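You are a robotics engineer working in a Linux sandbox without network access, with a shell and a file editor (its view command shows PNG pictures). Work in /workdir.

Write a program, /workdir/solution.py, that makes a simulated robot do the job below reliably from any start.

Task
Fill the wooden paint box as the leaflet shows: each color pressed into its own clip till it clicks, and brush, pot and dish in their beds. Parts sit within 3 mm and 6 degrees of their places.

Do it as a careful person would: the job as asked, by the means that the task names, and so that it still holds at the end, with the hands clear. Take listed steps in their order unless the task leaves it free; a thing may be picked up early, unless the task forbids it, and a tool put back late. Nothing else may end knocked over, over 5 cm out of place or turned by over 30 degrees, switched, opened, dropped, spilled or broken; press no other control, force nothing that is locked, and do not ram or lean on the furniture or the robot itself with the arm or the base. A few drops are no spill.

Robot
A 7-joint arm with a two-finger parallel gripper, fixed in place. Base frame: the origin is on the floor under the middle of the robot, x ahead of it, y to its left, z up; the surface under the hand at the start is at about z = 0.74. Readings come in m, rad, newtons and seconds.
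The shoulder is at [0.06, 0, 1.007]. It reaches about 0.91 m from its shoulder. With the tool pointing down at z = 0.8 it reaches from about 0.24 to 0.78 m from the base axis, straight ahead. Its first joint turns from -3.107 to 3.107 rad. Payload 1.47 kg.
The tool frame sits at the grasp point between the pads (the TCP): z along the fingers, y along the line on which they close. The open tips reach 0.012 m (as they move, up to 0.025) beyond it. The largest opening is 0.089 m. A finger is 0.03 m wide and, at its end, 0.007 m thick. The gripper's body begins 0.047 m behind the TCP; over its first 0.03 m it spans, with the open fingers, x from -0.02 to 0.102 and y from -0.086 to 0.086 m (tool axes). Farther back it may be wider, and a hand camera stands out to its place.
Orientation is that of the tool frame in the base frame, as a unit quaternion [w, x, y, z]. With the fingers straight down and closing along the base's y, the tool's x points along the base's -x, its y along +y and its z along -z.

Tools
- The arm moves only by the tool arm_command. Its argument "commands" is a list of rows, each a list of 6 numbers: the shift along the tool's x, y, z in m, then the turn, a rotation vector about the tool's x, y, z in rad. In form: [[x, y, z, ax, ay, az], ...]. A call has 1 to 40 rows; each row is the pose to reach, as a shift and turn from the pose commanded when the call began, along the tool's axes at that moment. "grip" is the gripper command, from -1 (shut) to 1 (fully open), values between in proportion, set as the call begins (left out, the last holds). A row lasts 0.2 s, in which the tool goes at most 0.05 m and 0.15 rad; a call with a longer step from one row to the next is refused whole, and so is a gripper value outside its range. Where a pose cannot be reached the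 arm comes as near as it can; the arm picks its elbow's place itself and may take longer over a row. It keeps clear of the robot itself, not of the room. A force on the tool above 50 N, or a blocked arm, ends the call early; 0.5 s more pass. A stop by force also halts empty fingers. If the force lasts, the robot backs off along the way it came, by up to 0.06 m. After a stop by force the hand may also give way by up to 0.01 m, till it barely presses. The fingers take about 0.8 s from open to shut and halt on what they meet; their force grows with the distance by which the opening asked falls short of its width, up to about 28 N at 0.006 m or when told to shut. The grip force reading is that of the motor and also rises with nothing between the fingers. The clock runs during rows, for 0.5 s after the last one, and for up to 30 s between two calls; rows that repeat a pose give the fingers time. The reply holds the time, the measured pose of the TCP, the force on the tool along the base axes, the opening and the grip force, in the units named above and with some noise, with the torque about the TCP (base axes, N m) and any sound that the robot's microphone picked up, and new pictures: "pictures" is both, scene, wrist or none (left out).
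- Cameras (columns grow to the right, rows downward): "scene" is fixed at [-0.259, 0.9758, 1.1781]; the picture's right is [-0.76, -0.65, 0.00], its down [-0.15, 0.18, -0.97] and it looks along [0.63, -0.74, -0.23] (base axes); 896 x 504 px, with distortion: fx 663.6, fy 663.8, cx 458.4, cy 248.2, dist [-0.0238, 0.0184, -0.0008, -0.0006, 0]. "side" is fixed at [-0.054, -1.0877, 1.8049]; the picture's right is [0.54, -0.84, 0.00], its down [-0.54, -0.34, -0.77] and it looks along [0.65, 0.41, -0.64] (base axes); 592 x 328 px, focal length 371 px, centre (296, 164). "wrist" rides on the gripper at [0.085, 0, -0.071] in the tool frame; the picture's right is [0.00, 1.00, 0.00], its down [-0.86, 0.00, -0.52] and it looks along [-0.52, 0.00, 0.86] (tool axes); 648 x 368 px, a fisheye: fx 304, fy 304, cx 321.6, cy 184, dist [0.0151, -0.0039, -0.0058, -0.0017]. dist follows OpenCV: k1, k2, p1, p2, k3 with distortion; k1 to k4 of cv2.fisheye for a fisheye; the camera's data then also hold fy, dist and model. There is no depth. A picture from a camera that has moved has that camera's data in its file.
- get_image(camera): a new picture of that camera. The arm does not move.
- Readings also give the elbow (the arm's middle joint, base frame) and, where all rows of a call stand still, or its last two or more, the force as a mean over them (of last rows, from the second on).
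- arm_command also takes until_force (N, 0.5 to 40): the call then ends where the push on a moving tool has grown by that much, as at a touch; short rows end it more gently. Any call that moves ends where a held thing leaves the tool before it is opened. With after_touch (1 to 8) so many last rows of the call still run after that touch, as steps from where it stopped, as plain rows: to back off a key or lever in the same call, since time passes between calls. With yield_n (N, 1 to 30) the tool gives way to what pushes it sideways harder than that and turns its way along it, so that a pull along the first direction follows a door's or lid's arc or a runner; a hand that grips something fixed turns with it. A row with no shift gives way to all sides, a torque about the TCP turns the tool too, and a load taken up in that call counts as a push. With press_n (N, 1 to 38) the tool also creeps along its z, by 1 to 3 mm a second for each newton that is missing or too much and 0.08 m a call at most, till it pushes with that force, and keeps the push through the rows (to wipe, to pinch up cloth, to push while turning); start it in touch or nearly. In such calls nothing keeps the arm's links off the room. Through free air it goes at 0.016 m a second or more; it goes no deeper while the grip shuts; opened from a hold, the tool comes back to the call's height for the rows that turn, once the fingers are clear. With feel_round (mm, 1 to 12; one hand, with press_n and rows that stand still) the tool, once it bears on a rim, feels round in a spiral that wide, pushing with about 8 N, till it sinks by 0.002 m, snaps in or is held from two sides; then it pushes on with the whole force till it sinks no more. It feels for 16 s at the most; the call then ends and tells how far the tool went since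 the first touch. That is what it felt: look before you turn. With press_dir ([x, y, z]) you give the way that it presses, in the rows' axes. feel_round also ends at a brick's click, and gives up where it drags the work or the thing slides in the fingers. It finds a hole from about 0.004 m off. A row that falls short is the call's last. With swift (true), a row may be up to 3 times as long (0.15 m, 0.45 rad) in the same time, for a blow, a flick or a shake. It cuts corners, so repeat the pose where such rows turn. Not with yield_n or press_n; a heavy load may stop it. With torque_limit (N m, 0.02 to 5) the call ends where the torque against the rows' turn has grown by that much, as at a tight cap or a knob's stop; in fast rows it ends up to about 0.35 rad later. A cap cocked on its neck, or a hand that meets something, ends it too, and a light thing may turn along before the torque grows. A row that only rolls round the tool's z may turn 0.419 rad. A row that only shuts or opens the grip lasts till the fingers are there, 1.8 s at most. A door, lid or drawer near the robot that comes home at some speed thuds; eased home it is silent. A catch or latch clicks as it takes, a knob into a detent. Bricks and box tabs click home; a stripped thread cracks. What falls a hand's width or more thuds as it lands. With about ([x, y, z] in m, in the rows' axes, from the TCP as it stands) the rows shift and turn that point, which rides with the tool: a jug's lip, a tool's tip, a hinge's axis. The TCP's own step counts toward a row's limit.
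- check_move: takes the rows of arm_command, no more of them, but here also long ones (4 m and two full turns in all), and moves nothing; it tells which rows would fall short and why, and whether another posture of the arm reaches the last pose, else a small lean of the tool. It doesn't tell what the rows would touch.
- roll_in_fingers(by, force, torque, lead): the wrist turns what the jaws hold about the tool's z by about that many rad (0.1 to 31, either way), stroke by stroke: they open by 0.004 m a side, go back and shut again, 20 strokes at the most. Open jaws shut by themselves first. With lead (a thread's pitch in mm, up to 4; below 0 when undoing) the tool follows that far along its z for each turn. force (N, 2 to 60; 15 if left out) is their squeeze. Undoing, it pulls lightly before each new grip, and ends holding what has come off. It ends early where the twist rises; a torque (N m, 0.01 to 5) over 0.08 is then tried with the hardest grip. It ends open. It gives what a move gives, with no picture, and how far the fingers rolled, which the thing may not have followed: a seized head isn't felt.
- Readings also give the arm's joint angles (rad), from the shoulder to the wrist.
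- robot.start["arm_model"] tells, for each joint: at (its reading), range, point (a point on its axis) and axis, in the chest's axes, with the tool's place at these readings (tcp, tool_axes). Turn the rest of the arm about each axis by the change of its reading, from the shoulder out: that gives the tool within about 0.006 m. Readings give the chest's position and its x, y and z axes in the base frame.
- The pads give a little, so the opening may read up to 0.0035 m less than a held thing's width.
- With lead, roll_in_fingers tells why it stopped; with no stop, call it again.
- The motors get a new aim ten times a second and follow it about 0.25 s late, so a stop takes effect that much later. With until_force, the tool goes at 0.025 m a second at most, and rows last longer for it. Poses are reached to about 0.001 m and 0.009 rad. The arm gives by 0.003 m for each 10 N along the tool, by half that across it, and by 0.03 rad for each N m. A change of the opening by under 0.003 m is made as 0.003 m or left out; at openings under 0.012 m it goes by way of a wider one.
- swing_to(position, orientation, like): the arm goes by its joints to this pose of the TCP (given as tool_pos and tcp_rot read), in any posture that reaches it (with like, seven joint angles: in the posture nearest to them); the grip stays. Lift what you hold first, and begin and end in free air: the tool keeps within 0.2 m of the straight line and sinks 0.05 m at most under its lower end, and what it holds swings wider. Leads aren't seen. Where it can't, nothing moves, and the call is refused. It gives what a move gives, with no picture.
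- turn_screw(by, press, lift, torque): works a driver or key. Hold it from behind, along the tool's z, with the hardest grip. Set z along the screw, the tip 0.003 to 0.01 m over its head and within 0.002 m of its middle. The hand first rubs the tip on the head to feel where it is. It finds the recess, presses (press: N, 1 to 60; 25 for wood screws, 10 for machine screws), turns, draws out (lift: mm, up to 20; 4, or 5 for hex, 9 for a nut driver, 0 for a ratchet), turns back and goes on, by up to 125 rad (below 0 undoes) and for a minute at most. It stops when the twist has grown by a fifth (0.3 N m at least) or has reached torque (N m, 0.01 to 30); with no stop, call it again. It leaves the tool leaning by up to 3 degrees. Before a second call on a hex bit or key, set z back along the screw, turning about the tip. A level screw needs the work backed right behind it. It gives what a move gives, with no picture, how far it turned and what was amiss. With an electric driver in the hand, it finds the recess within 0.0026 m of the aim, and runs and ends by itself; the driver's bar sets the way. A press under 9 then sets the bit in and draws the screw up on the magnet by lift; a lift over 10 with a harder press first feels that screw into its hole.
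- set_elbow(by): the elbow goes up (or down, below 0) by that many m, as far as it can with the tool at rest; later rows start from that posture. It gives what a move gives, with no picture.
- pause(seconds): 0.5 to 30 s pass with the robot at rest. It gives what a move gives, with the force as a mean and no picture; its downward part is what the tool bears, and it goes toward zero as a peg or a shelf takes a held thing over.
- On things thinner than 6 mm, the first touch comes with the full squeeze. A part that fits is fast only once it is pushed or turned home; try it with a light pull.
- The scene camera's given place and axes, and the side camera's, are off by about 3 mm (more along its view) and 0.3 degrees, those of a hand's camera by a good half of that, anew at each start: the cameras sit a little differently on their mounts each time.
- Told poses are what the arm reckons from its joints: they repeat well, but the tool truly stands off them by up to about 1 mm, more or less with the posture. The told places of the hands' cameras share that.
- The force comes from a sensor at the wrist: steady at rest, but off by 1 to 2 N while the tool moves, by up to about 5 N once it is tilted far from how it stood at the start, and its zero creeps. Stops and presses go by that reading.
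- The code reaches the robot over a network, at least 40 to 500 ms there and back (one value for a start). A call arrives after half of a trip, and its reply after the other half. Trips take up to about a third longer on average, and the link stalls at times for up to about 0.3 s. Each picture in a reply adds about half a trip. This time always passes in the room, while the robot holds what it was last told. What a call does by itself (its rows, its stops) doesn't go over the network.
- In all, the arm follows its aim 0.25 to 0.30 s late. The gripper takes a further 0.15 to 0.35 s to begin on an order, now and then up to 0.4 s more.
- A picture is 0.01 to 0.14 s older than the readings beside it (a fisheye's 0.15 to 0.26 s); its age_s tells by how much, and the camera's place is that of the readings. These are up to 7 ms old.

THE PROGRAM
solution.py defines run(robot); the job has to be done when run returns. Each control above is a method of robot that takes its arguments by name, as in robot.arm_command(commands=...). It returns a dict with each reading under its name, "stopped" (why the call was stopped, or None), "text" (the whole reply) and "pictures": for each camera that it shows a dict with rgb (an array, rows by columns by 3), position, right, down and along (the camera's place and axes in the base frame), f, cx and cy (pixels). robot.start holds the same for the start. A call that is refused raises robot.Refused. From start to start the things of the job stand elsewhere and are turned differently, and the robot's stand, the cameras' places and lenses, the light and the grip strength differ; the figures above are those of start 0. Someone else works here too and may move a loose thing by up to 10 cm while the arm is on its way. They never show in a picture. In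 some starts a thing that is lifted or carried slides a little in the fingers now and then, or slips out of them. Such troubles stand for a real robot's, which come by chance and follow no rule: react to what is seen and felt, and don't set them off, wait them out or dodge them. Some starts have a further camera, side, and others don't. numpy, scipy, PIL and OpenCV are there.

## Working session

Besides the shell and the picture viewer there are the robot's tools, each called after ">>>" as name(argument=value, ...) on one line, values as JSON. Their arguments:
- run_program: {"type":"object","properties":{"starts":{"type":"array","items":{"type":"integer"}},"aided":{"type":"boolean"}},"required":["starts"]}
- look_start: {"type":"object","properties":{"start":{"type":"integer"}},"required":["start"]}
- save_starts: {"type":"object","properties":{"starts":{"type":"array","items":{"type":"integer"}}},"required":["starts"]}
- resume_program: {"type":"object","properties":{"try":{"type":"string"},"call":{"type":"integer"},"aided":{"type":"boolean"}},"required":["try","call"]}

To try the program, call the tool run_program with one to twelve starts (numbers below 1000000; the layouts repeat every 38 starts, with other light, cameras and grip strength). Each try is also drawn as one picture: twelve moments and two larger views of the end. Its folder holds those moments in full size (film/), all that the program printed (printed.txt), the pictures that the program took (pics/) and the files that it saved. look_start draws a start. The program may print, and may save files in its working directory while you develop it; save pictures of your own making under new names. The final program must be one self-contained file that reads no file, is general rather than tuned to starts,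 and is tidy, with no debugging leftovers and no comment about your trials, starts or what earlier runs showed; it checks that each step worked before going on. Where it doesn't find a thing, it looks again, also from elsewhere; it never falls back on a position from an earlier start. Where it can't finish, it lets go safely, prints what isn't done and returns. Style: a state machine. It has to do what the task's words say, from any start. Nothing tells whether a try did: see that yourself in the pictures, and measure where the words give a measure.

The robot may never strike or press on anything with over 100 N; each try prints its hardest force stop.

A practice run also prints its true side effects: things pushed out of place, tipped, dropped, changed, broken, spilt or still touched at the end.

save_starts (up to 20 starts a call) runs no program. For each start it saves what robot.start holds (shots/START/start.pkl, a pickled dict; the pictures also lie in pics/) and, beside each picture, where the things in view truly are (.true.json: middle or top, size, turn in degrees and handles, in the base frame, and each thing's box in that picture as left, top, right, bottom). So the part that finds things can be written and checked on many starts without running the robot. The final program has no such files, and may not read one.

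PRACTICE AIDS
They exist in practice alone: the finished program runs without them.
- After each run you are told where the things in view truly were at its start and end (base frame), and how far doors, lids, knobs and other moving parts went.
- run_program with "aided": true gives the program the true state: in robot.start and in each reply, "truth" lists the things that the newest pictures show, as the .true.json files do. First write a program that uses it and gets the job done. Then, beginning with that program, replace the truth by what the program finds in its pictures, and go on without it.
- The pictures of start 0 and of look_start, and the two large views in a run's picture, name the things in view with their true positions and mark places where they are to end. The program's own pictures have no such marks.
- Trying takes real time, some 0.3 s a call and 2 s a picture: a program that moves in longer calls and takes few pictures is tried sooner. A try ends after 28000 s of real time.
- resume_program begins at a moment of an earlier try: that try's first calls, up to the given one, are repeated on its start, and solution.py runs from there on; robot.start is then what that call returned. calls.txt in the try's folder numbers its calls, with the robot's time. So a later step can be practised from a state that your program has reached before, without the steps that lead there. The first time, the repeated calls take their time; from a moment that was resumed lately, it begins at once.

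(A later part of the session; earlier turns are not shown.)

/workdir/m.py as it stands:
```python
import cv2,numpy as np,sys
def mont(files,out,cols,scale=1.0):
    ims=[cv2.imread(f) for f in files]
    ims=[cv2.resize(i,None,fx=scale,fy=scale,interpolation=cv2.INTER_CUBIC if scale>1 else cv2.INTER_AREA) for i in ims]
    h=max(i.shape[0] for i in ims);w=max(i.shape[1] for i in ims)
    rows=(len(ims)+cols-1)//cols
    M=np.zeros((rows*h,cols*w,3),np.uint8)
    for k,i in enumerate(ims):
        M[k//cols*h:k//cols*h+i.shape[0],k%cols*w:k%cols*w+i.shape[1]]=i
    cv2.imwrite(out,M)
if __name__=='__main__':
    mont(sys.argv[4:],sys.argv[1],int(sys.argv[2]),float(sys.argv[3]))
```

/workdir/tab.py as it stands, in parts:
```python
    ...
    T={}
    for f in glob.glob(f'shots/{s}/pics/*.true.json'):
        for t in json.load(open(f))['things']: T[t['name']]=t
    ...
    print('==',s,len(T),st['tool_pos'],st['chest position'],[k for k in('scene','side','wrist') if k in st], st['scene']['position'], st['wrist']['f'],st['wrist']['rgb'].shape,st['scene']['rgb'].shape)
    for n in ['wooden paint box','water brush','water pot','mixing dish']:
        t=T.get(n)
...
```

```bash
cd /workdir; ls -R runs/004_start0 | head -60; cat runs/004_start0/calls.txt; head -c 6000 runs/004_start0/printed.txt | cut -c1-1500
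```

```text
runs/004_start0:
calls.txt
film
film.png
looks.pkl
pics
printed.txt
solution.py

runs/004_start0/film:
00_0s.png
01_0s.png
02_6s.png
03_6s.png
04_12s.png
05_12s.png
06_18s.png
07_18s.png
08_24s.png
09_24s.png
10_24s.png
11_24s.png

runs/004_start0/pics:
000_scene.json
000_scene.png
000_side.json
000_side.png
000_wrist.json
000_wrist.png
001_wrist.json
001_wrist.png
002_wrist.json
002_wrist.png
003_wrist.json
003_wrist.png
005_wrist.json
005_wrist.png
006_wrist.json
006_wrist.png
007_wrist.json
007_wrist.png
009_wrist.json
009_wrist.png
010_wrist.json
010_wrist.png
011_wrist.json
011_wrist.png
013_wrist.json
013_wrist.png
014_scene.json
014_scene.png
014_wrist.json
014_wrist.png
1 2.1 s arm_command
2 4.0 s arm_command
3 5.8 s arm_command
4 8.0 s arm_command
5 10.2 s arm_command
6 12.0 s arm_command
7 13.8 s arm_command
8 15.8 s arm_command
9 18.2 s arm_command
10 20.2 s arm_command
11 23.6 s arm_command
dict_keys(['stopped', 'text', 'time_s', 'tool_pos', 'tcp_rot', 'contact_force', 'moment', 'finger_gap', 'grasp_force', 'joint angles', 'elbow', 'chest position', 'chest axes', 'truth', 'pictures', 'arm_model'])
[{'name': 'water pot', 'centre': [0.71, -0.105, 0.766], 'size': [0.038, 0.038, 0.034], 'yaw': 35.0, 'tilt': 0, 'foot_top_z': [0.749, 0.783]}, {'name': 'mixing dish', 'centre': [0.633, -0.196, 0.759], 'size': [0.048, 0.048, 0.02], 'yaw': -48.0, 'tilt': 0, 'foot_top_z': [0.749, 0.769]}, {'name': 'water brush', 'centre': [0.672, 0.315, 0.755], 'size': [0.152, 0.012, 0.012], 'yaw': -166.0, 'tilt': 90, 'foot_top_z': [0.749, 0.761]}, {'name': 'white paint pan', 'centre': [0.545, -0.29, 0.757], 'size': [0.022, 0.032, 0.016], 'yaw': 100.0, 'tilt': 0, 'foot_top_z': [0.749, 0.765]}, {'name': 'yellow paint pan', 'centre': [0.44, 0.402, 0.757], 'size': [0.022, 0.032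, 0.016], 'yaw': -57.0, 'tilt': 0, 'foot_top_z': [0.749, 0.765]}, {'name': 'orange paint pan', 'centre': [0.373, 0.061, 0.748], 'size': [0.022, 0.032, 0.016], 'yaw': -62.0, 'tilt': 0, 'foot_top_z': [0.74, 0.756]}, {'name': 'red paint pan', 'centre': [0.322, 0.236, 0.748], 'size': [0.022, 0.032, 0.016], 'yaw': 49.0, 'tilt': 0, 'foot_top_z': [0.74, 0.756]}, {'name': 'pink paint pan', 'centre': [0.44, 0.316, 0.757], 'size': [0.022, 0.032, 0.016], 'yaw': -21.0, 'tilt': 0, 'foot_top_z': [0.749, 0.765]}, {'name': 'purple paint pan', 'centre': [0.655, 0.133, 0.757], 'size': [0.022, 0.032, 0.016], 'yaw': 179.0, 'tilt': 0, 'foot_top_z': [0.749, 0.765]}, {'name': 'blue paint pan', 'centre': [0.646, 0.049, 0.757], 'size': [0.022, 0.032, 0.016], 'yaw': 173.0, 'tilt': 0, 'foot_top_z': [0.749, 0.765]}, {'name': 'teal paint pan', 'centre': [
go [0.685 0.05  0.93 ] err mm [ 0.2  0.1 -0.3] deg [ 0.03 -0.06 -0.11] F [-0.1, 0.3, 0.2] gap 0.0889 0.1 t 2.1 None
time_s: 2.1
tool_pos: [0.6852, 0.0501, 0.9297]
tcp_rot: [0.248, 0.001, 0.969, 0.0]
contact_force: [-0.1, 0.3, 0.2]
mean force: [0.81, 0.08, -0.14]
moment: [-0.06, 0.0, -0.01]
finger_gap: 0.0889
grasp_force: 0.1
joint angles: [2.187, -0.639, -1.948, 1.913, -1.08, 0.672, -2.353]
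elbow: [0.2099, -0.1271, 1.2309]
joints allow a turn about the tool's z of: [5.934, -0.698]
chest position: [0.0001, -0.0001, 1.007]
chest axes: [[1.0, 0.0, 0.0], [0.0, 1.0, 0.0], [0.0, 0.0, 1.0]] dict_keys(['stopped', 'text', 'time_s', 'tool_pos', 'tcp_rot', 'contact_force', 'mean force', 'moment', 'finger_gap', 'grasp_force', 'joint angles', 'elbow', "joints allow a turn about the tool's z of", 'chest position', 'chest axes', 'truth', 'pictures']) [{'name': 'water pot', 'centre': [0.71, -0.105, 0.766], 'size': [0.038, 0.038, 0.034], 'yaw': 35.0, 'tilt': 0, 'foot_top_z': [0.749, 0.783]}, {'name': 'mixing dish', 'centre': [0.633, -0.196, 0.759], 'size': [0.048, 0.048, 0.02], 'yaw': -48.0, 'tilt': 0, 'foot_top_z': [0.749, 0.769]}, {'name': 'water brush', 'centre': [0.672, 0.315, 0.755], 'size': [0.152, 0.012, 0.012], 'yaw': -166.0, 'tilt': 90, 'foot_top_z': [0.749, 0.761]}, {'name': 'white paint pan', 'centre': [0.545, -0.29, 0.757], 'size': [0.022, 0.032, 0.016], 'yaw': 100.0, 'tilt': 0, 'foot_top_z': [0.749, 0.765]}, {'name': 'yellow paint pan', 'centre': [0.44, 0.402, 0.757], 'size': [0.022, 0.032, 0.016], 'yaw': -57.0, 'tilt': 0, 'foot_top_z': [0.749, 0.765]}, {'name': 'orange paint pan', 'centre': [0.373, 0.061, 0.748], 'size': [0.022, 0.032, 0.016], 'yaw': -62.0, 'tilt': 0, 'foot_top_z': [0.74, 0.756]}, {'name': 'red paint pan', 'centre': [0.322, 0.236, 0.748], 'size': [0.022, 0.032, 0.016], 'yaw': 49.0, 'tilt': 0, 'foot_top_z': [0.74, 0.756]}, {'name': 'pink paint pan', 'centre': [0.44, 0.316, 0.757], 'size': [0.022, 0.032, 0.016], 'yaw': -21.0, 'tilt': 0, 'foot_top_z': [0.749, 0.765]}, {'name': 'pur
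go [0.735 0.05  0.9  ] err mm [ 0.2 -0.1 -0.4] deg [0.   0.13 0.  ] F [0.1, 0.1, 0.1] gap 0.0889 0.0 t 4.0 None
go [ 0.735 -0.02   0.86 ] err mm [0.3 0.2 0.5] deg [-0.13  0.02  0.09] F [0.6, 0.1, 0.2] gap 0.0889 0.0 t 5.8 None
go [0.735 0.12  0.
```

View /workdir/runs/004_start0/film.png

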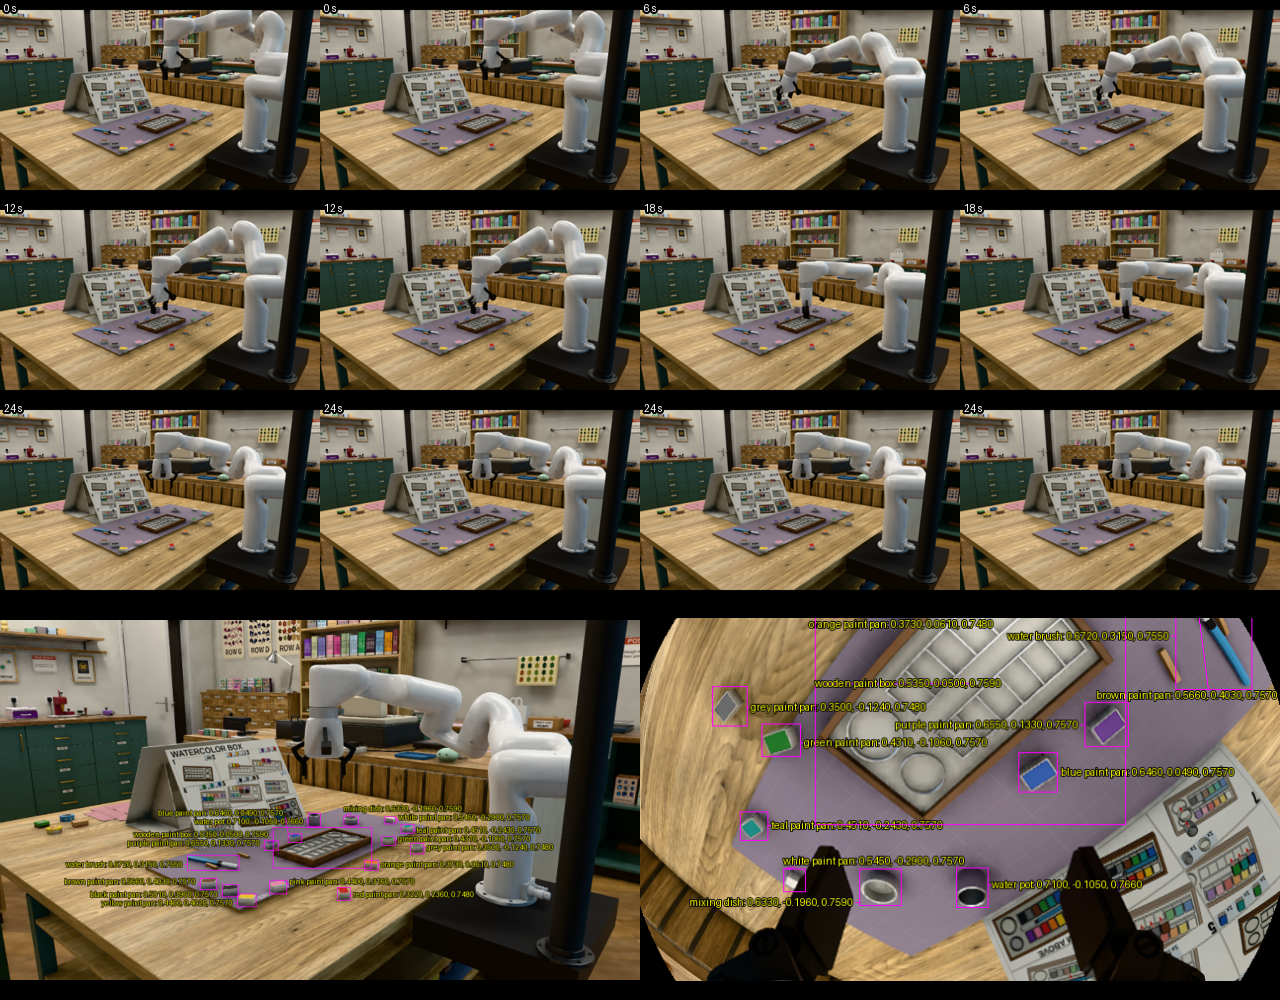

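```bash
cd /workdir; python3 - <<'E'
import cv2,numpy as np
ims=[cv2.resize(cv2.imread(f'runs/004_start0/pics/{k:03d}_wrist.png')[::-1,::-1],None,fx=1.5,fy=1.5,interpolation=cv2.INTER_CUBIC) for k in (1,2,3,5)]
cv2.imwrite('v/a.png',np.vstack([np.hstack(ims[:2]),np.hstack(ims[2:])]))
ims=[cv2.resize(cv2.imread(f'runs/004_start0/pics/{k:03d}_wrist.png')[::-1,::-1],None,fx=1.5,fy=1.5,interpolation=cv2.INTER_CUBIC) for k in (6,7,9,10,11,13)]
cv2.imwrite('v/b.png',np.vstack([np.hstack(ims[:2]),np.hstack(ims[2:4]),np.hstack(ims[4:])]))
E
```

```text
(no output)
```

View /workdir/v/a.png

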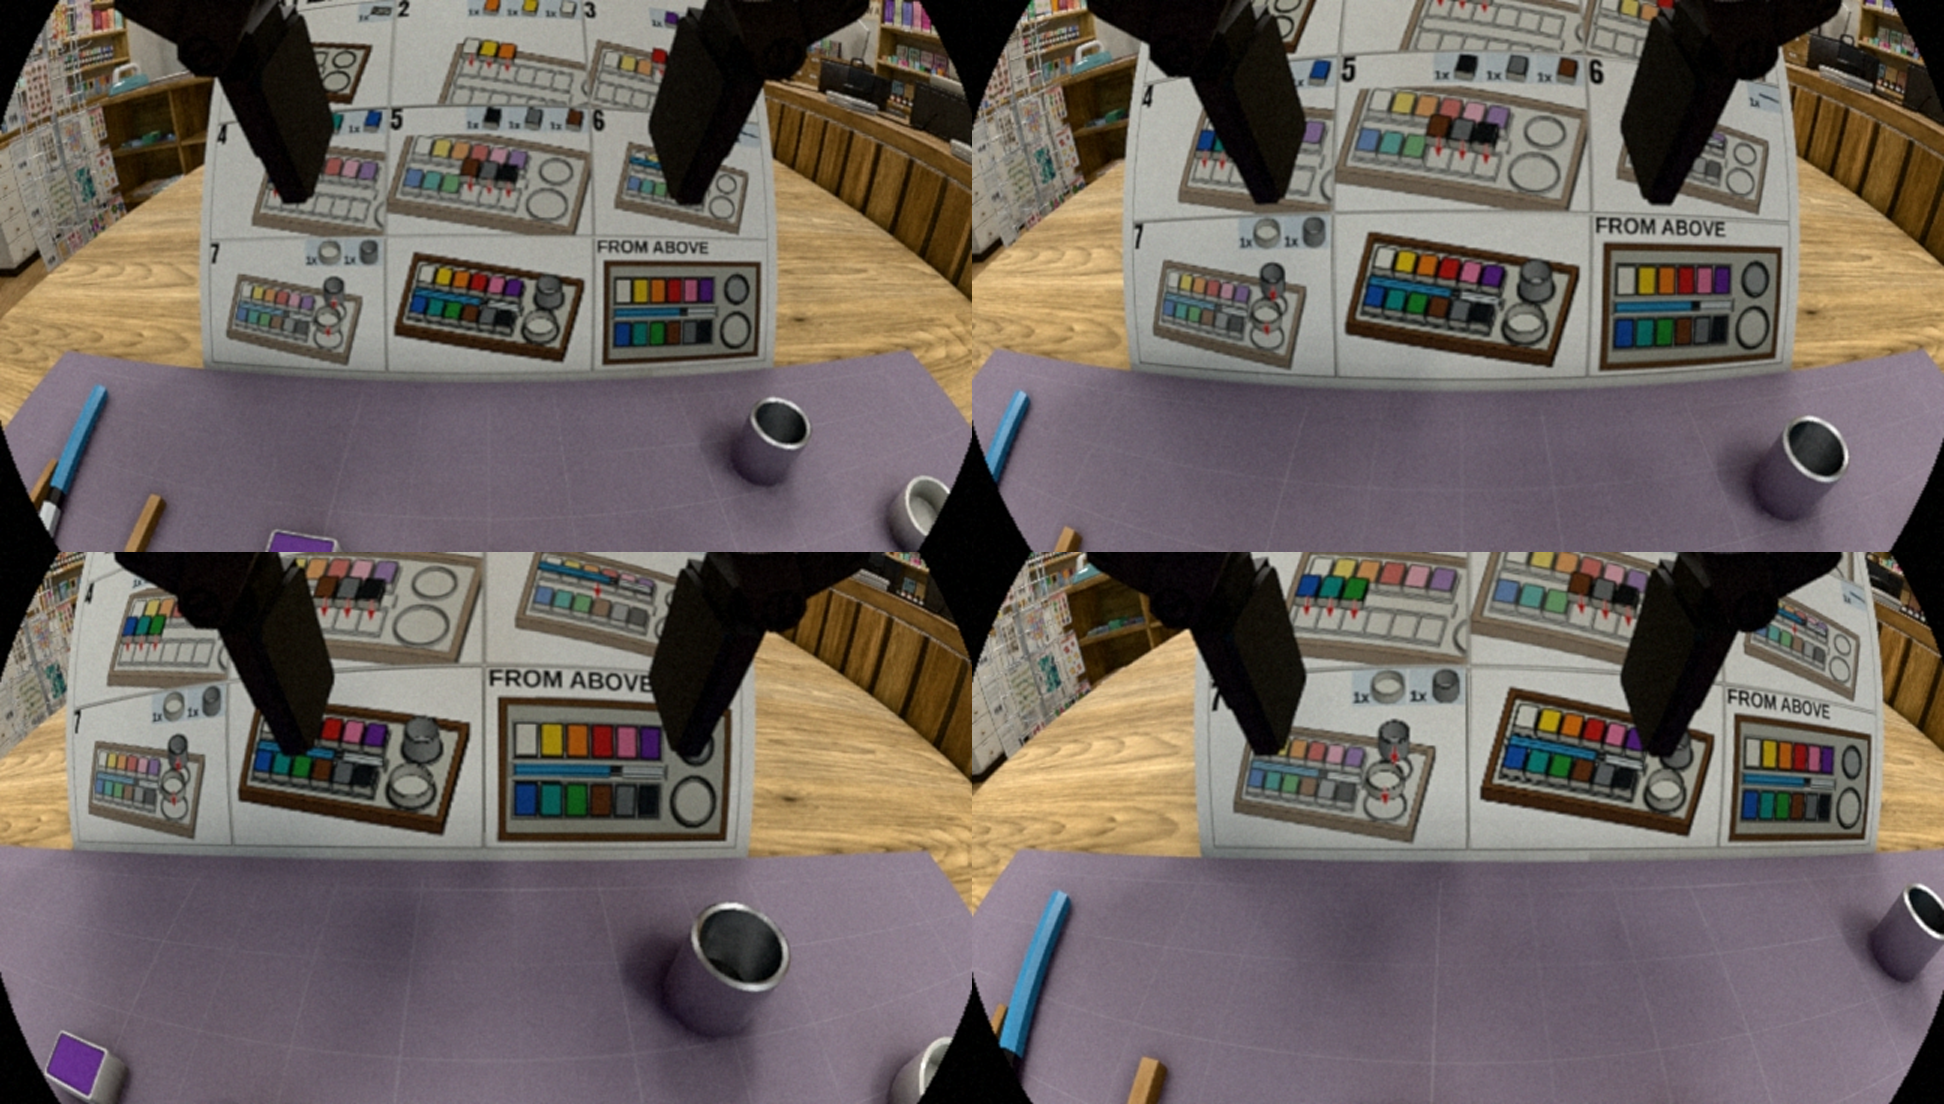

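View /workdir/v/b.png

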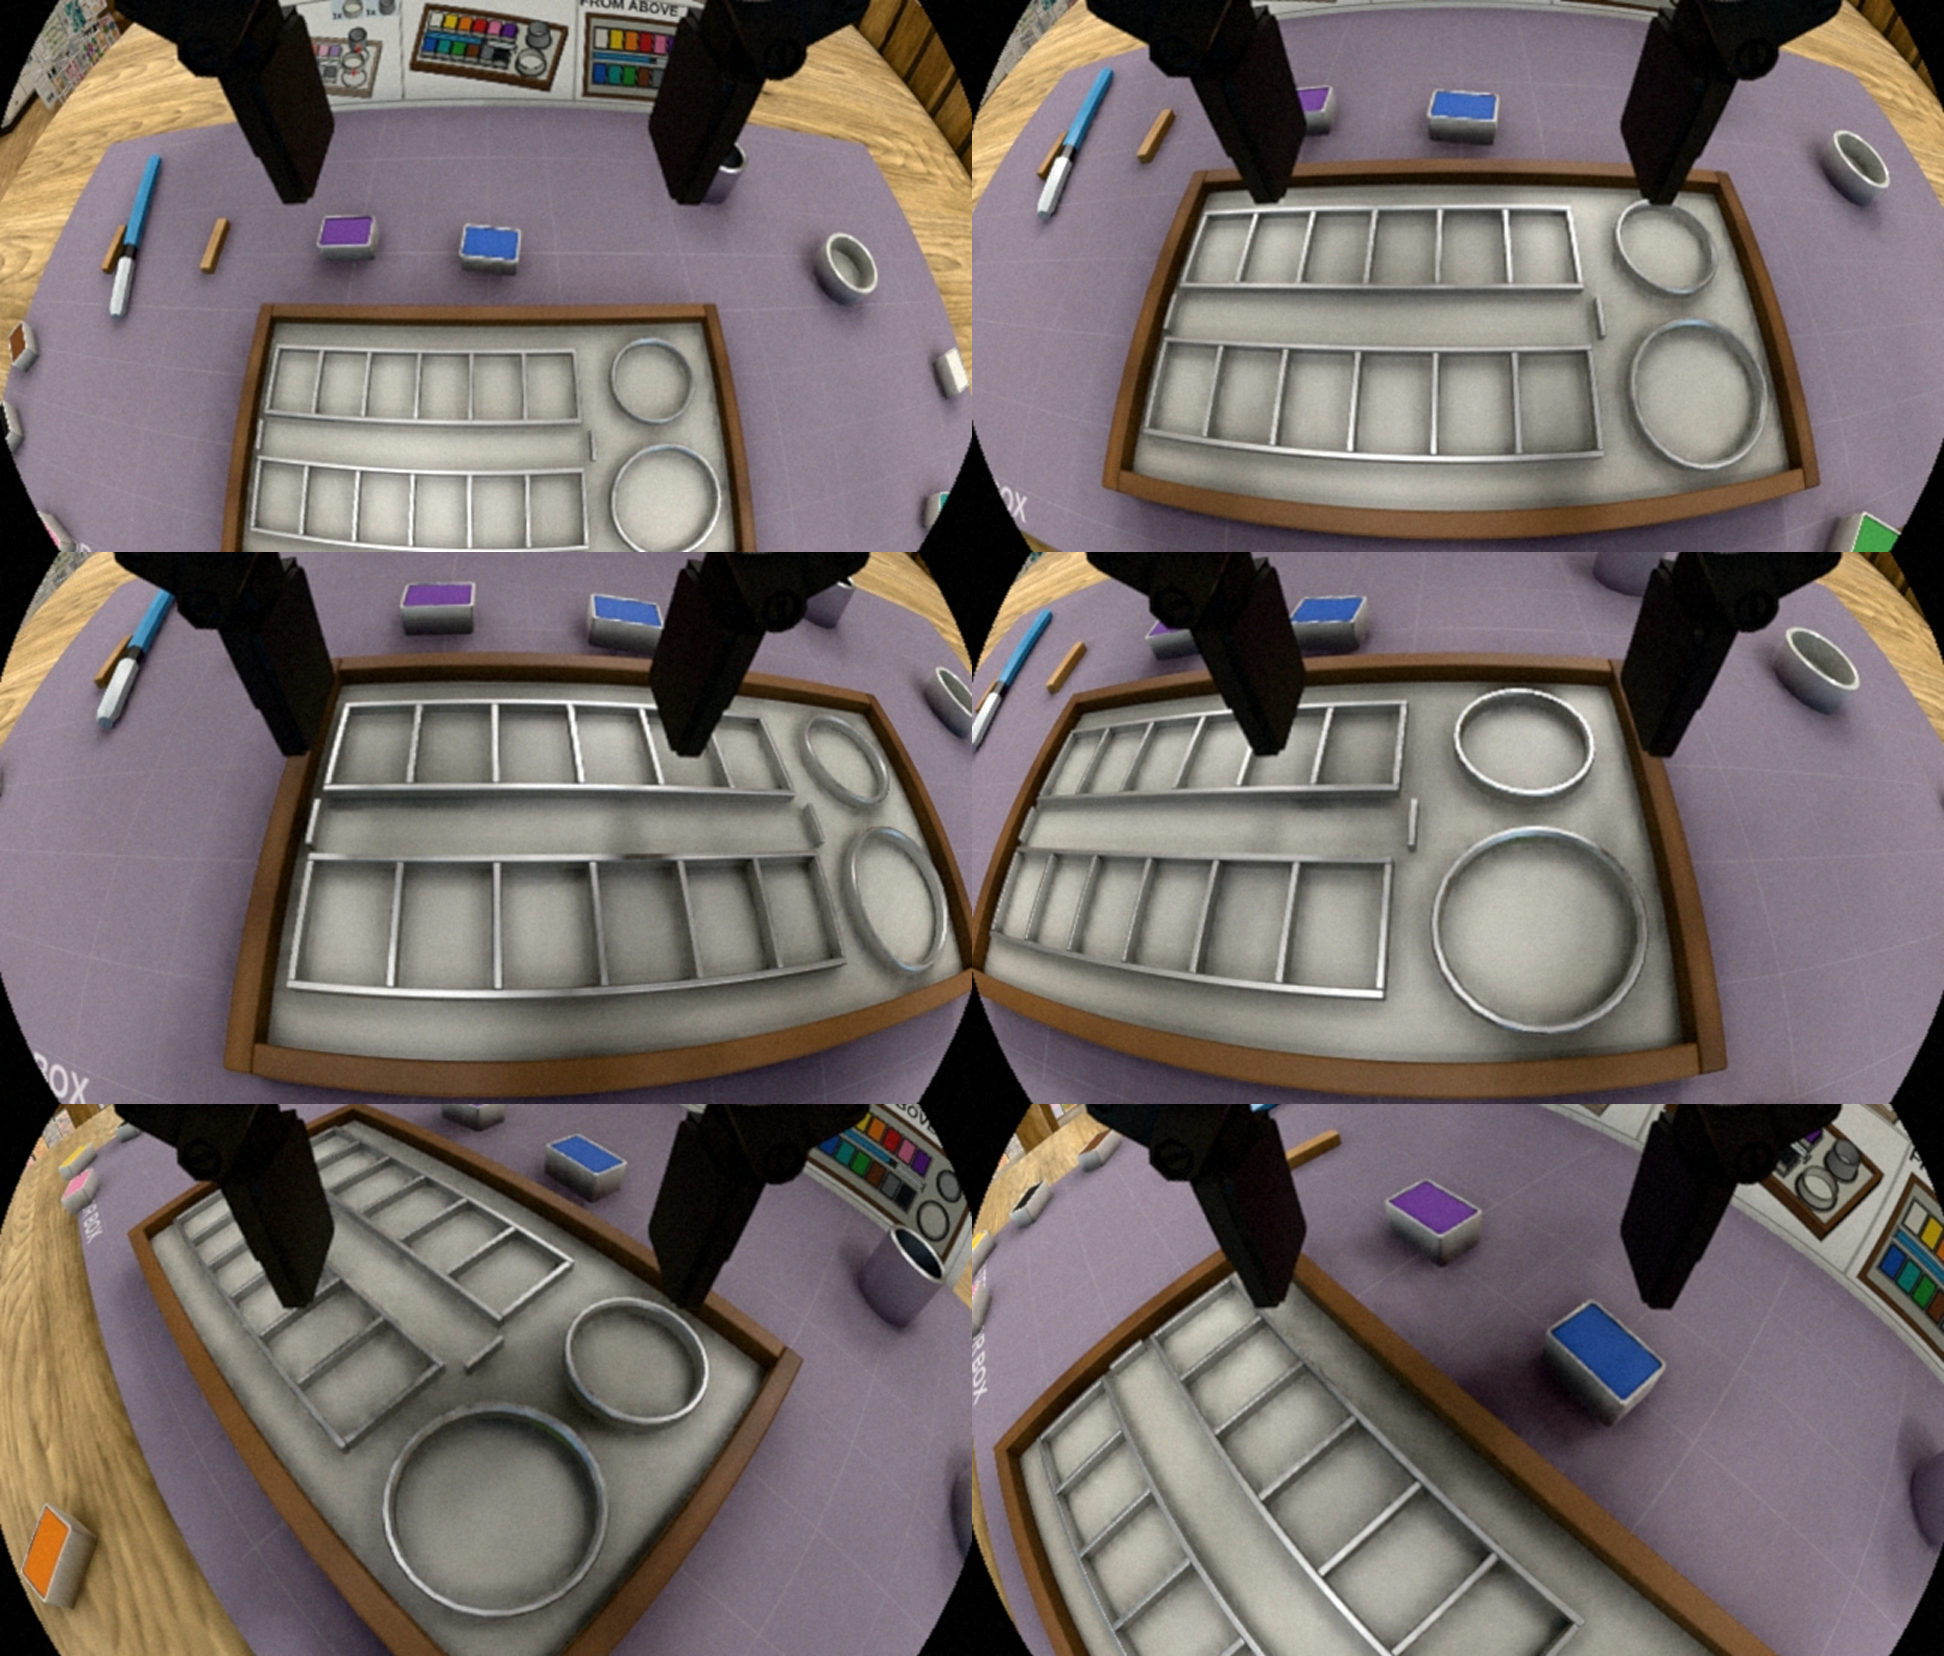

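```bash
cd /workdir; cat > cam.py <<'E'
import numpy as np, cv2, json
def load(prefix):
    c=json.load(open(prefix+'.json')); c['rgb']=cv2.imread(prefix+'.png')[:,:,::-1].copy(); return c
def proj(c,P):
    P=np.asarray(P,float)
    M=np.array([c['right'],c['down'],c['along']],float)
    q=(P-np.array(c['position']))@M.T
    x,y,z=q[...,0],q[...,1],q[...,2]
    fy=c.get('fy',c['f'])
    if c.get('model')=='fisheye':
        r=np.hypot(x,y)+1e-12; th=np.arctan2(r,z); k=c['dist']; t2=th*th
        d=th*(1+t2*(k[0]+t2*(k[1]+t2*(k[2]+t2*k[3]))))/r
        return np.stack([c['cx']+c['f']*x*d,c['cy']+fy*y*d],-1)
    x=x/z;y=y/z
    if 'dist' in c:
        k1,k2,p1,p2,k3=c['dist']; r2=x*x+y*y; d=1+r2*(k1+r2*(k2+r2*k3))
        x,y=x*d+2*p1*x*y+p2*(r2+2*x*x), y*d+p1*(r2+2*y*y)+2*p2*x*y
    return np.stack([c['cx']+c['f']*x,c['cy']+fy*y],-1)
def rect(c,cx,cy,z,hw,hh,res):
    # picture up = +x, right = -y
    ys=cy+hw-np.arange(int(2*hw/res)+1)*res; xs=cx+hh-np.arange(int(2*hh/res)+1)*res
    X,Y=np.meshgrid(xs,ys,indexing='ij')
    uv=proj(c,np.stack([X,Y,np.full_like(X,z)],-1)).astype(np.float32)
    return cv2.remap(c['rgb'],uv[...,0],uv[...,1],cv2.INTER_CUBIC)
E
python3 - <<'E'
from cam import *
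ims=[]
for k in (7,9):
    c=load(f'runs/004_start0/pics/{k:03d}_wrist')
    im=rect(c,0.535,0.05,0.759,0.13,0.08,0.0002).copy()
    for i in range(-13,14): cv2.line(im,(650+i*50,0),(650+i*50,12 if i else 30),(255,0,0),1); cv2.line(im,(650+i*50,395),(650+i*50,405),(255,0,0),1)
    for i in range(-8,9): cv2.line(im,(645,400+i*50),(655,400+i*50),(255,0,0),1)
    ims.append(im)
cv2.imwrite('v/a.png',np.vstack(ims)[:,:,::-1])
import pickle,glob
B={1:(0.535,0.15),2:(0.535,0.1)}
out=[]
for s in range(38):
    T={}
    for f in glob.glob(f'shots/{s}/pics/*.true.json'):
        for t in json.load(open(f))['things']: T[t['name']]=t
    if 'wooden paint box' not in T: continue
    b=T['wooden paint box']['centre']
    c=load(f'shots/{s}/pics/000_wrist')
    # leaflet plane
    u=np.linspace(0.17,-0.17,340); v=np.linspace(0.12,-0.01,130)
    U,V=np.meshgrid(u,v); a=np.radians(30)
    P=np.stack([b[0]+0.29+V*np.sin(a),b[1]+U,0.745+V*np.cos(a)],-1)
    uv=proj(c,P).astype(np.float32)
    im=cv2.remap(c['rgb'],uv[...,0],uv[...,1],cv2.INTER_CUBIC)
    cv2.putText(im,str(s),(2,15),0,0.5,(255,0,0),1); out.append(im)
while len(out)%5: out.append(out[0]*0)
cv2.imwrite('v/b.png',np.vstack([np.hstack(out[i:i+5]) for i in range(0,len(out),5)])[:,:,::-1])
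E
```

```text
(no output)
```

View /workdir/v/a.png

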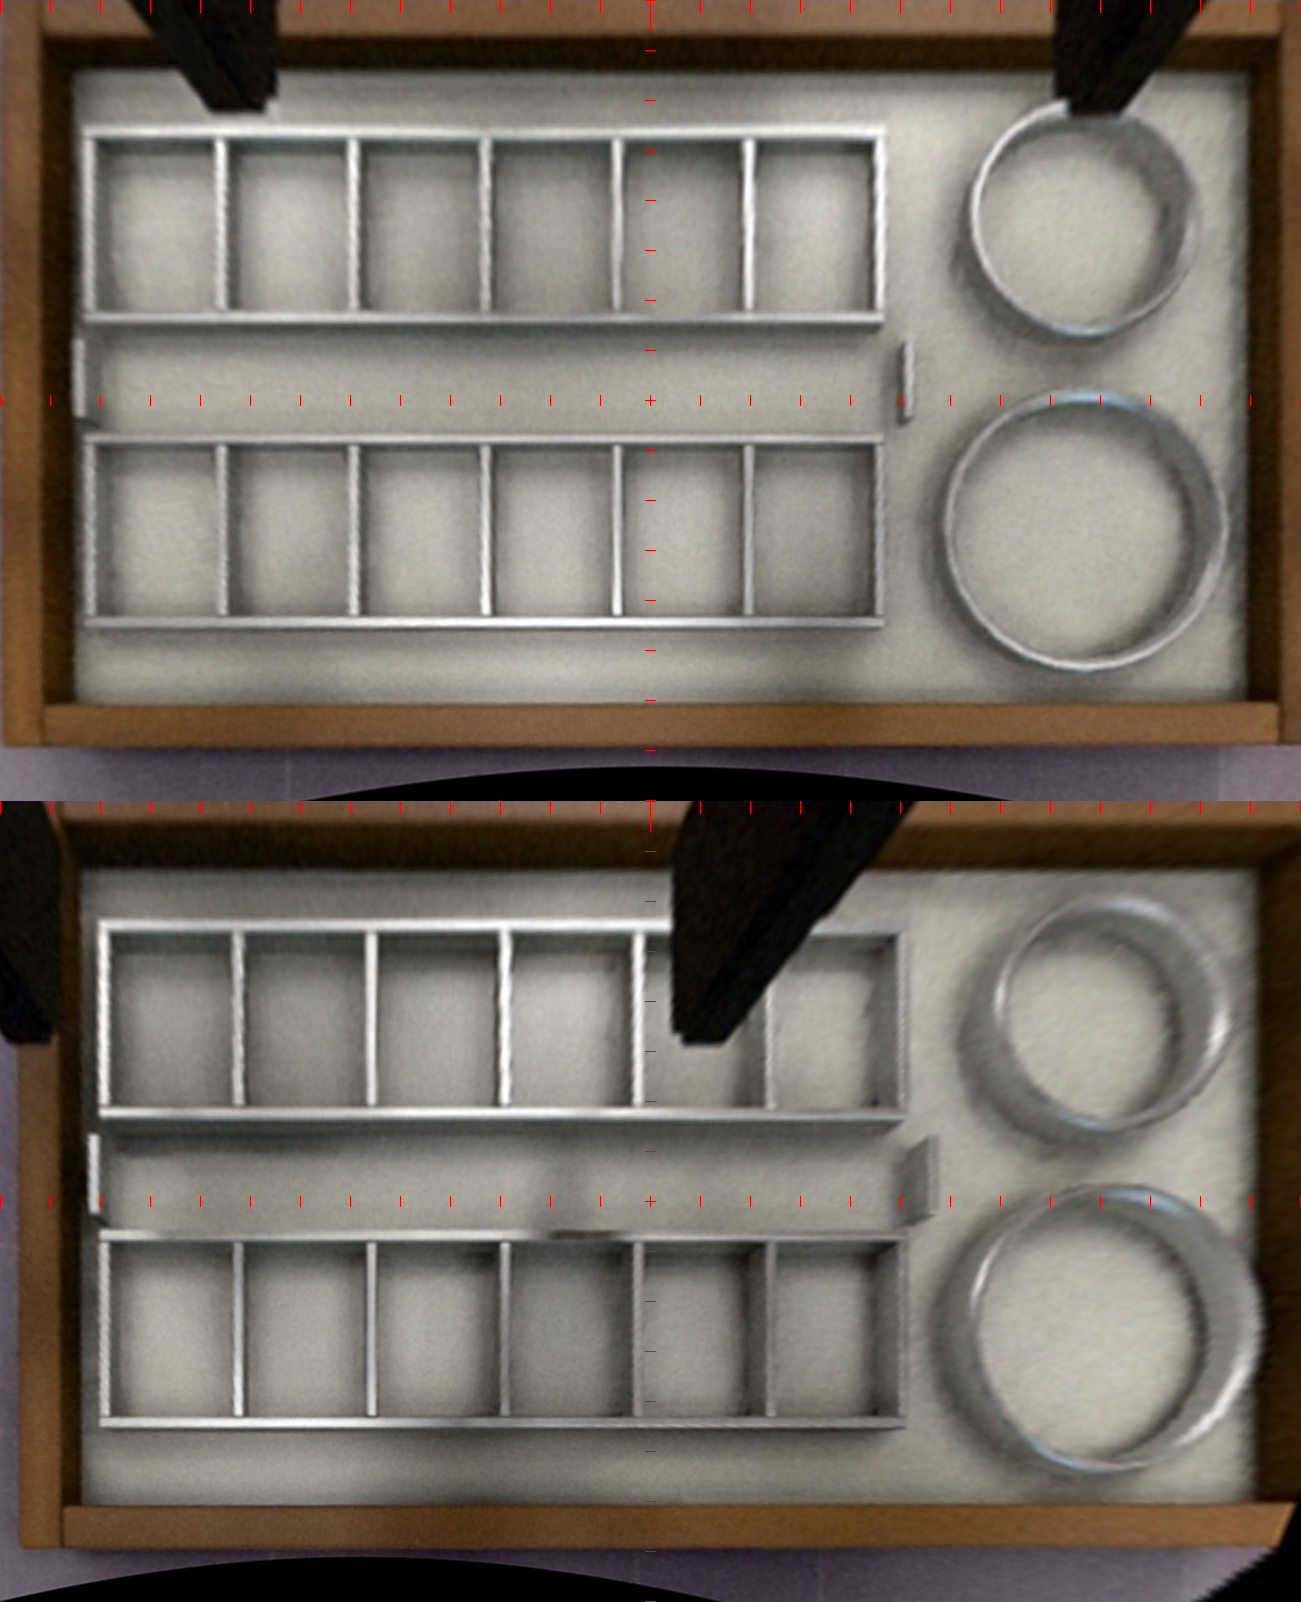

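View /workdir/v/b.png

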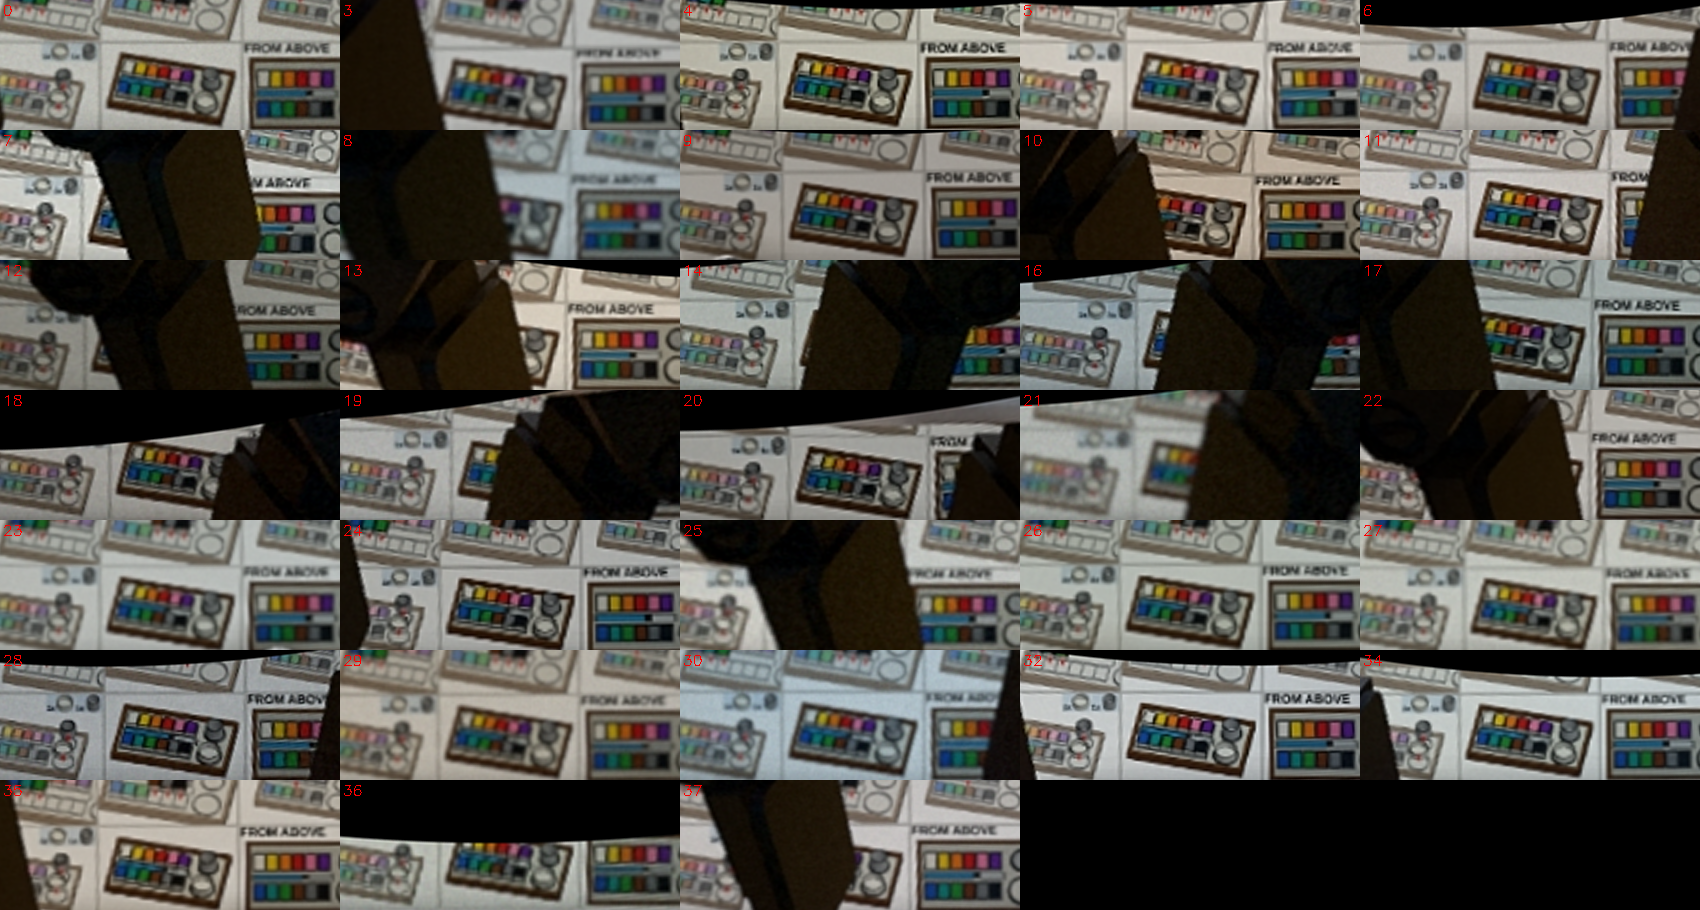

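```bash
cd /workdir; cat > truth.py <<'E'
import json,glob,numpy as np
def truth(s):
    T={}
    for f in glob.glob(f'shots/{s}/pics/*.true.json'):
        for t in json.load(open(f))['things']: T[t['name']]=t
    return T
E
python3 - <<'E'
from truth import *
import pickle
for s in range(38):
    T=truth(s); b=T.get('wooden paint box',{'centre':[np.nan]*3})['centre']
    o=[]
    for n,t in T.items():
        c=t['centre']; r=np.hypot(c[0]-0.06,c[1]); az=np.degrees(np.arctan2(c[1],c[0]-0.06))
        if r>0.715 or r<0.26: o.append(f"{n.split()[0] if 'pan' in n else n.split()[1]} r{r:.3f} dx{c[0]-b[0]:.3f} rel{(t['yaw']-az+90)%180-90:.0f} t{t['tilt']}")
    N=[n for n in T if 'box' not in n and 'brush' not in n]
    md=min(np.hypot(*(np.array(T[a]['centre'])-T[c]['centre'])[:2]) for a in N for c in N if a<c)
    st=pickle.load(open(f'shots/{s}/start.pkl','rb'))
    print(s,f'mind {md:.3f}',st['joint angles'],'; '.join(o))
E
```

```text
0 mind 0.061 [1.555, -0.623, -1.189, 2.042, -0.585, 1.395, -2.585] 
1 mind 0.070 [1.063, -0.244, -0.007, 2.079, -0.002, 1.309, -2.086] brush r0.740 dxnan rel-0 t0
2 mind 0.059 [1.117, 0.002, 0.038, 1.806, 0.0, 1.333, -1.986] brush r0.743 dxnan rel37 t5
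3 mind 0.050 [1.255, -0.997, -0.738, 2.136, -0.621, 1.806, -2.513] brush r0.762 dx0.076 rel-55 t0
4 mind 0.061 [1.255, -0.4, -0.721, 2.178, -0.272, 1.283, -2.487] brush r0.807 dx0.123 rel26 t5; blue r0.731 dx0.188 rel48 t0
5 mind 0.060 [1.014, -0.347, -0.374, 2.096, -0.127, 1.372, -2.456] brush r0.776 dx0.136 rel-44 t135; pink r0.726 dx0.015 rel66 t0
6 mind 0.061 [1.538, -0.375, -0.986, 2.168, -0.333, 1.21, -2.435] brush r0.740 dx0.177 rel75 t0
7 mind 0.061 [-0.813, -0.168, 0.302, 1.915, 0.052, 1.386, 2.616] 
8 mind 0.056 [-0.51, -0.412, 0.091, 2.133, 0.037, 1.419, 2.709] brush r0.727 dx0.094 rel-27 t0; white r0.259 dx-0.223 rel82 t0
9 mind 0.051 [-1.698, -0.876, 1.112, 2.124, 0.759, 1.52, 2.314] dish r0.743 dx0.150 rel46 t0; purple r0.716 dx0.215 rel13 t0
10 mind 0.077 [-1.763, -0.817, 1.082, 2.07, 0.698, 1.543, 2.265] brush r0.773 dx0.150 rel43 t0
11 mind 0.054 [1.724, -0.487, -1.134, 2.053, -0.452, 1.335, -2.389] brush r0.744 dx0.209 rel-30 t0
12 mind 0.057 [1.433, -0.698, -1.178, 2.084, -0.644, 1.408, -2.662] brush r0.818 dx0.125 rel-21 t0; pink r0.767 dx-0.024 rel-51 t0
13 mind 0.052 [-0.771, -0.236, 0.255, 2.159, 0.063, 1.211, 2.595] brush r0.732 dx0.156 rel-56 t0; green r0.236 dx-0.259 rel-65 t0
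14 mind 0.059 [0.648, 0.031, 0.051, 1.876, -0.002, 1.234, -2.442] brush r0.740 dx0.199 rel-29 t0; blue r0.727 dx0.216 rel-61 t0Traceback (most recent call last):
  File "<stdin>", line 8, in <module>
KeyError: 'yaw'
```

```bash
cd /workdir; python3 - <<'E'
from truth import *
import pickle
for s in range(15,38):
    T=truth(s); b=T.get('wooden paint box',{'centre':[np.nan]*3})['centre']
    T.pop('squishy toy',0)
    o=[]
    for n,t in T.items():
        c=t['centre']; r=np.hypot(c[0]-0.06,c[1]); az=np.degrees(np.arctan2(c[1],c[0]-0.06))
        if r>0.715 or r<0.26: o.append(f"{n.split()[0] if 'pan' in n else n.split()[1]} r{r:.3f} dx{c[0]-b[0]:.3f} rel{(t['yaw']-az+90)%180-90:.0f} t{t['tilt']}")
    N=[n for n in T if 'box' not in n and 'brush' not in n]
    md=min(np.hypot(*(np.array(T[a]['centre'])-T[c]['centre'])[:2]) for a in N for c in N if a<c)
    st=pickle.load(open(f'shots/{s}/start.pkl','rb'))
    print(s,f'mind {md:.3f}',np.round(st['joint angles'],1),'; '.join(o))
E
python3 m.py v/a.png 3 0.72 shots/{12,25,32,16,17,36,1,34,37}/pics/000_scene.png
```

```text
15 mind 0.058 [-0.6  0.  -0.   1.8  0.   1.3  2.5] 
16 mind 0.052 [ 0.4  0.   0.2  1.9 -0.   1.2 -2.6] brush r0.741 dx0.175 rel-12 t0; purple r0.736 dx0.203 rel-39 t0
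17 mind 0.061 [ 1.4 -0.7 -1.1  2.  -0.6  1.5 -2.7] dish r0.740 dx0.198 rel-33 t0; brush r0.834 dx0.203 rel41 t0; yellow r0.744 dx0.021 rel82 t0; purple r0.723 dx0.196 rel-80 t0
18 mind 0.063 [ 0.9  0.1  0.   1.9 -0.   1.2 -2.2] brush r0.751 dx0.146 rel-11 t0; black r0.742 dx0.033 rel20 t0
19 mind 0.090 [ 0.7  0.   0.1  1.9 -0.   1.2 -2.4] dish r0.717 dx0.121 rel-77 t0; brush r0.761 dx0.146 rel-24 t0; purple r0.738 dx0.195 rel37 t0; blue r0.715 dx0.177 rel-70 t0
20 mind 0.061 [ 1.  -0.2  0.   2.1  0.   1.3 -2.2] brush r0.737 dx0.159 rel47 t0
21 mind 0.057 [ 0.8  0.   0.   1.8  0.   1.3 -2.3] pot r0.730 dx0.204 rel39 t0; dish r0.741 dx0.202 rel56 t0; brush r0.729 dx0.109 rel55 t0
22 mind 0.067 [-1.8 -0.8  1.1  2.1  0.6  1.5  2.3] brush r0.818 dx0.156 rel-38 t0; purple r0.739 dx0.203 rel66 t0
23 mind 0.054 [ 1.  -0.3 -0.4  2.  -0.1  1.4 -2.5] pink r0.749 dx-0.007 rel89 t29
24 mind 0.064 [ 1.3 -0.8 -0.9  2.  -0.6  1.7 -2.6] 
25 mind 0.052 [ 1.4 -0.7 -1.   1.9 -0.6  1.6 -2.7] brush r0.846 dx0.156 rel8 t0; pink r0.770 dx-0.061 rel-25 t0; blue r0.824 dx0.214 rel-34 t0
26 mind 0.060 [ 1.3 -0.9 -0.8  2.1 -0.6  1.7 -2.5] brush r0.752 dx0.211 rel78 t0; grey r0.257 dx-0.247 rel63 t0
27 mind 0.055 [ 1.3 -0.7 -0.6  2.1 -0.4  1.6 -2.4] dish r0.716 dx0.179 rel-62 t0
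28 mind 0.060 [ 1.7 -0.7 -1.1  2.2 -0.6  1.4 -2.3] 
29 mind 0.086 [ 1.1 -0.3 -0.5  2.  -0.1  1.4 -2.5] brush r0.829 dx0.158 rel-88 t45; yellow r0.779 dx0.013 rel38 t0
30 mind 0.073 [ 0.5  0.   0.1  1.8  0.   1.3 -2.5] pot r0.751 dx0.204 rel-14 t0; brush r0.820 dx0.189 rel-66 t0
31 mind 0.055 [ 0.8  0.   0.   1.7  0.   1.4 -2.4] blue r0.717 dxnan rel-24 t0
32 mind 0.053 [-1.   0.   0.4  1.9 -0.   1.2  2.5] dish r0.808 dx0.165 rel-8 t0; orange r0.772 dx-0.043 rel-67 t22
33 mind 0.057 [ 1.2 -0.2  0.   1.9  0.   1.4 -1.9] brush r0.784 dxnan rel-46 t6; brown r0.749 dxnan rel-66 t27
34 mind 0.063 [ 1.6 -0.8 -1.1  2.1 -0.7  1.4 -2.4] brush r0.824 dx0.178 rel-35 t4; red r0.717 dx-0.066 rel-19 t90; purple r0.759 dx0.201 rel-5 t0; black r0.723 dx-0.006 rel34 t0
35 mind 0.065 [ 1.1 -0.6 -0.6  2.2 -0.3  1.5 -2.5] brush r0.782 dx0.065 rel-64 t0; teal r0.254 dx-0.228 rel86 t0
36 mind 0.055 [ 1.  -0.7 -0.4  2.4 -0.3  1.4 -2.5] brush r0.803 dx0.097 rel-24 t0; pink r0.789 dx0.039 rel28 t30; purple r0.753 dx0.156 rel-60 t0; blue r0.723 dx0.136 rel2 t0
37 mind 0.049 [ 1.6 -0.6 -1.2  1.9 -0.6  1.5 -2.7] brush r0.789 dx0.156 rel73 t0; black r0.746 dx0.025 rel28 t0
```

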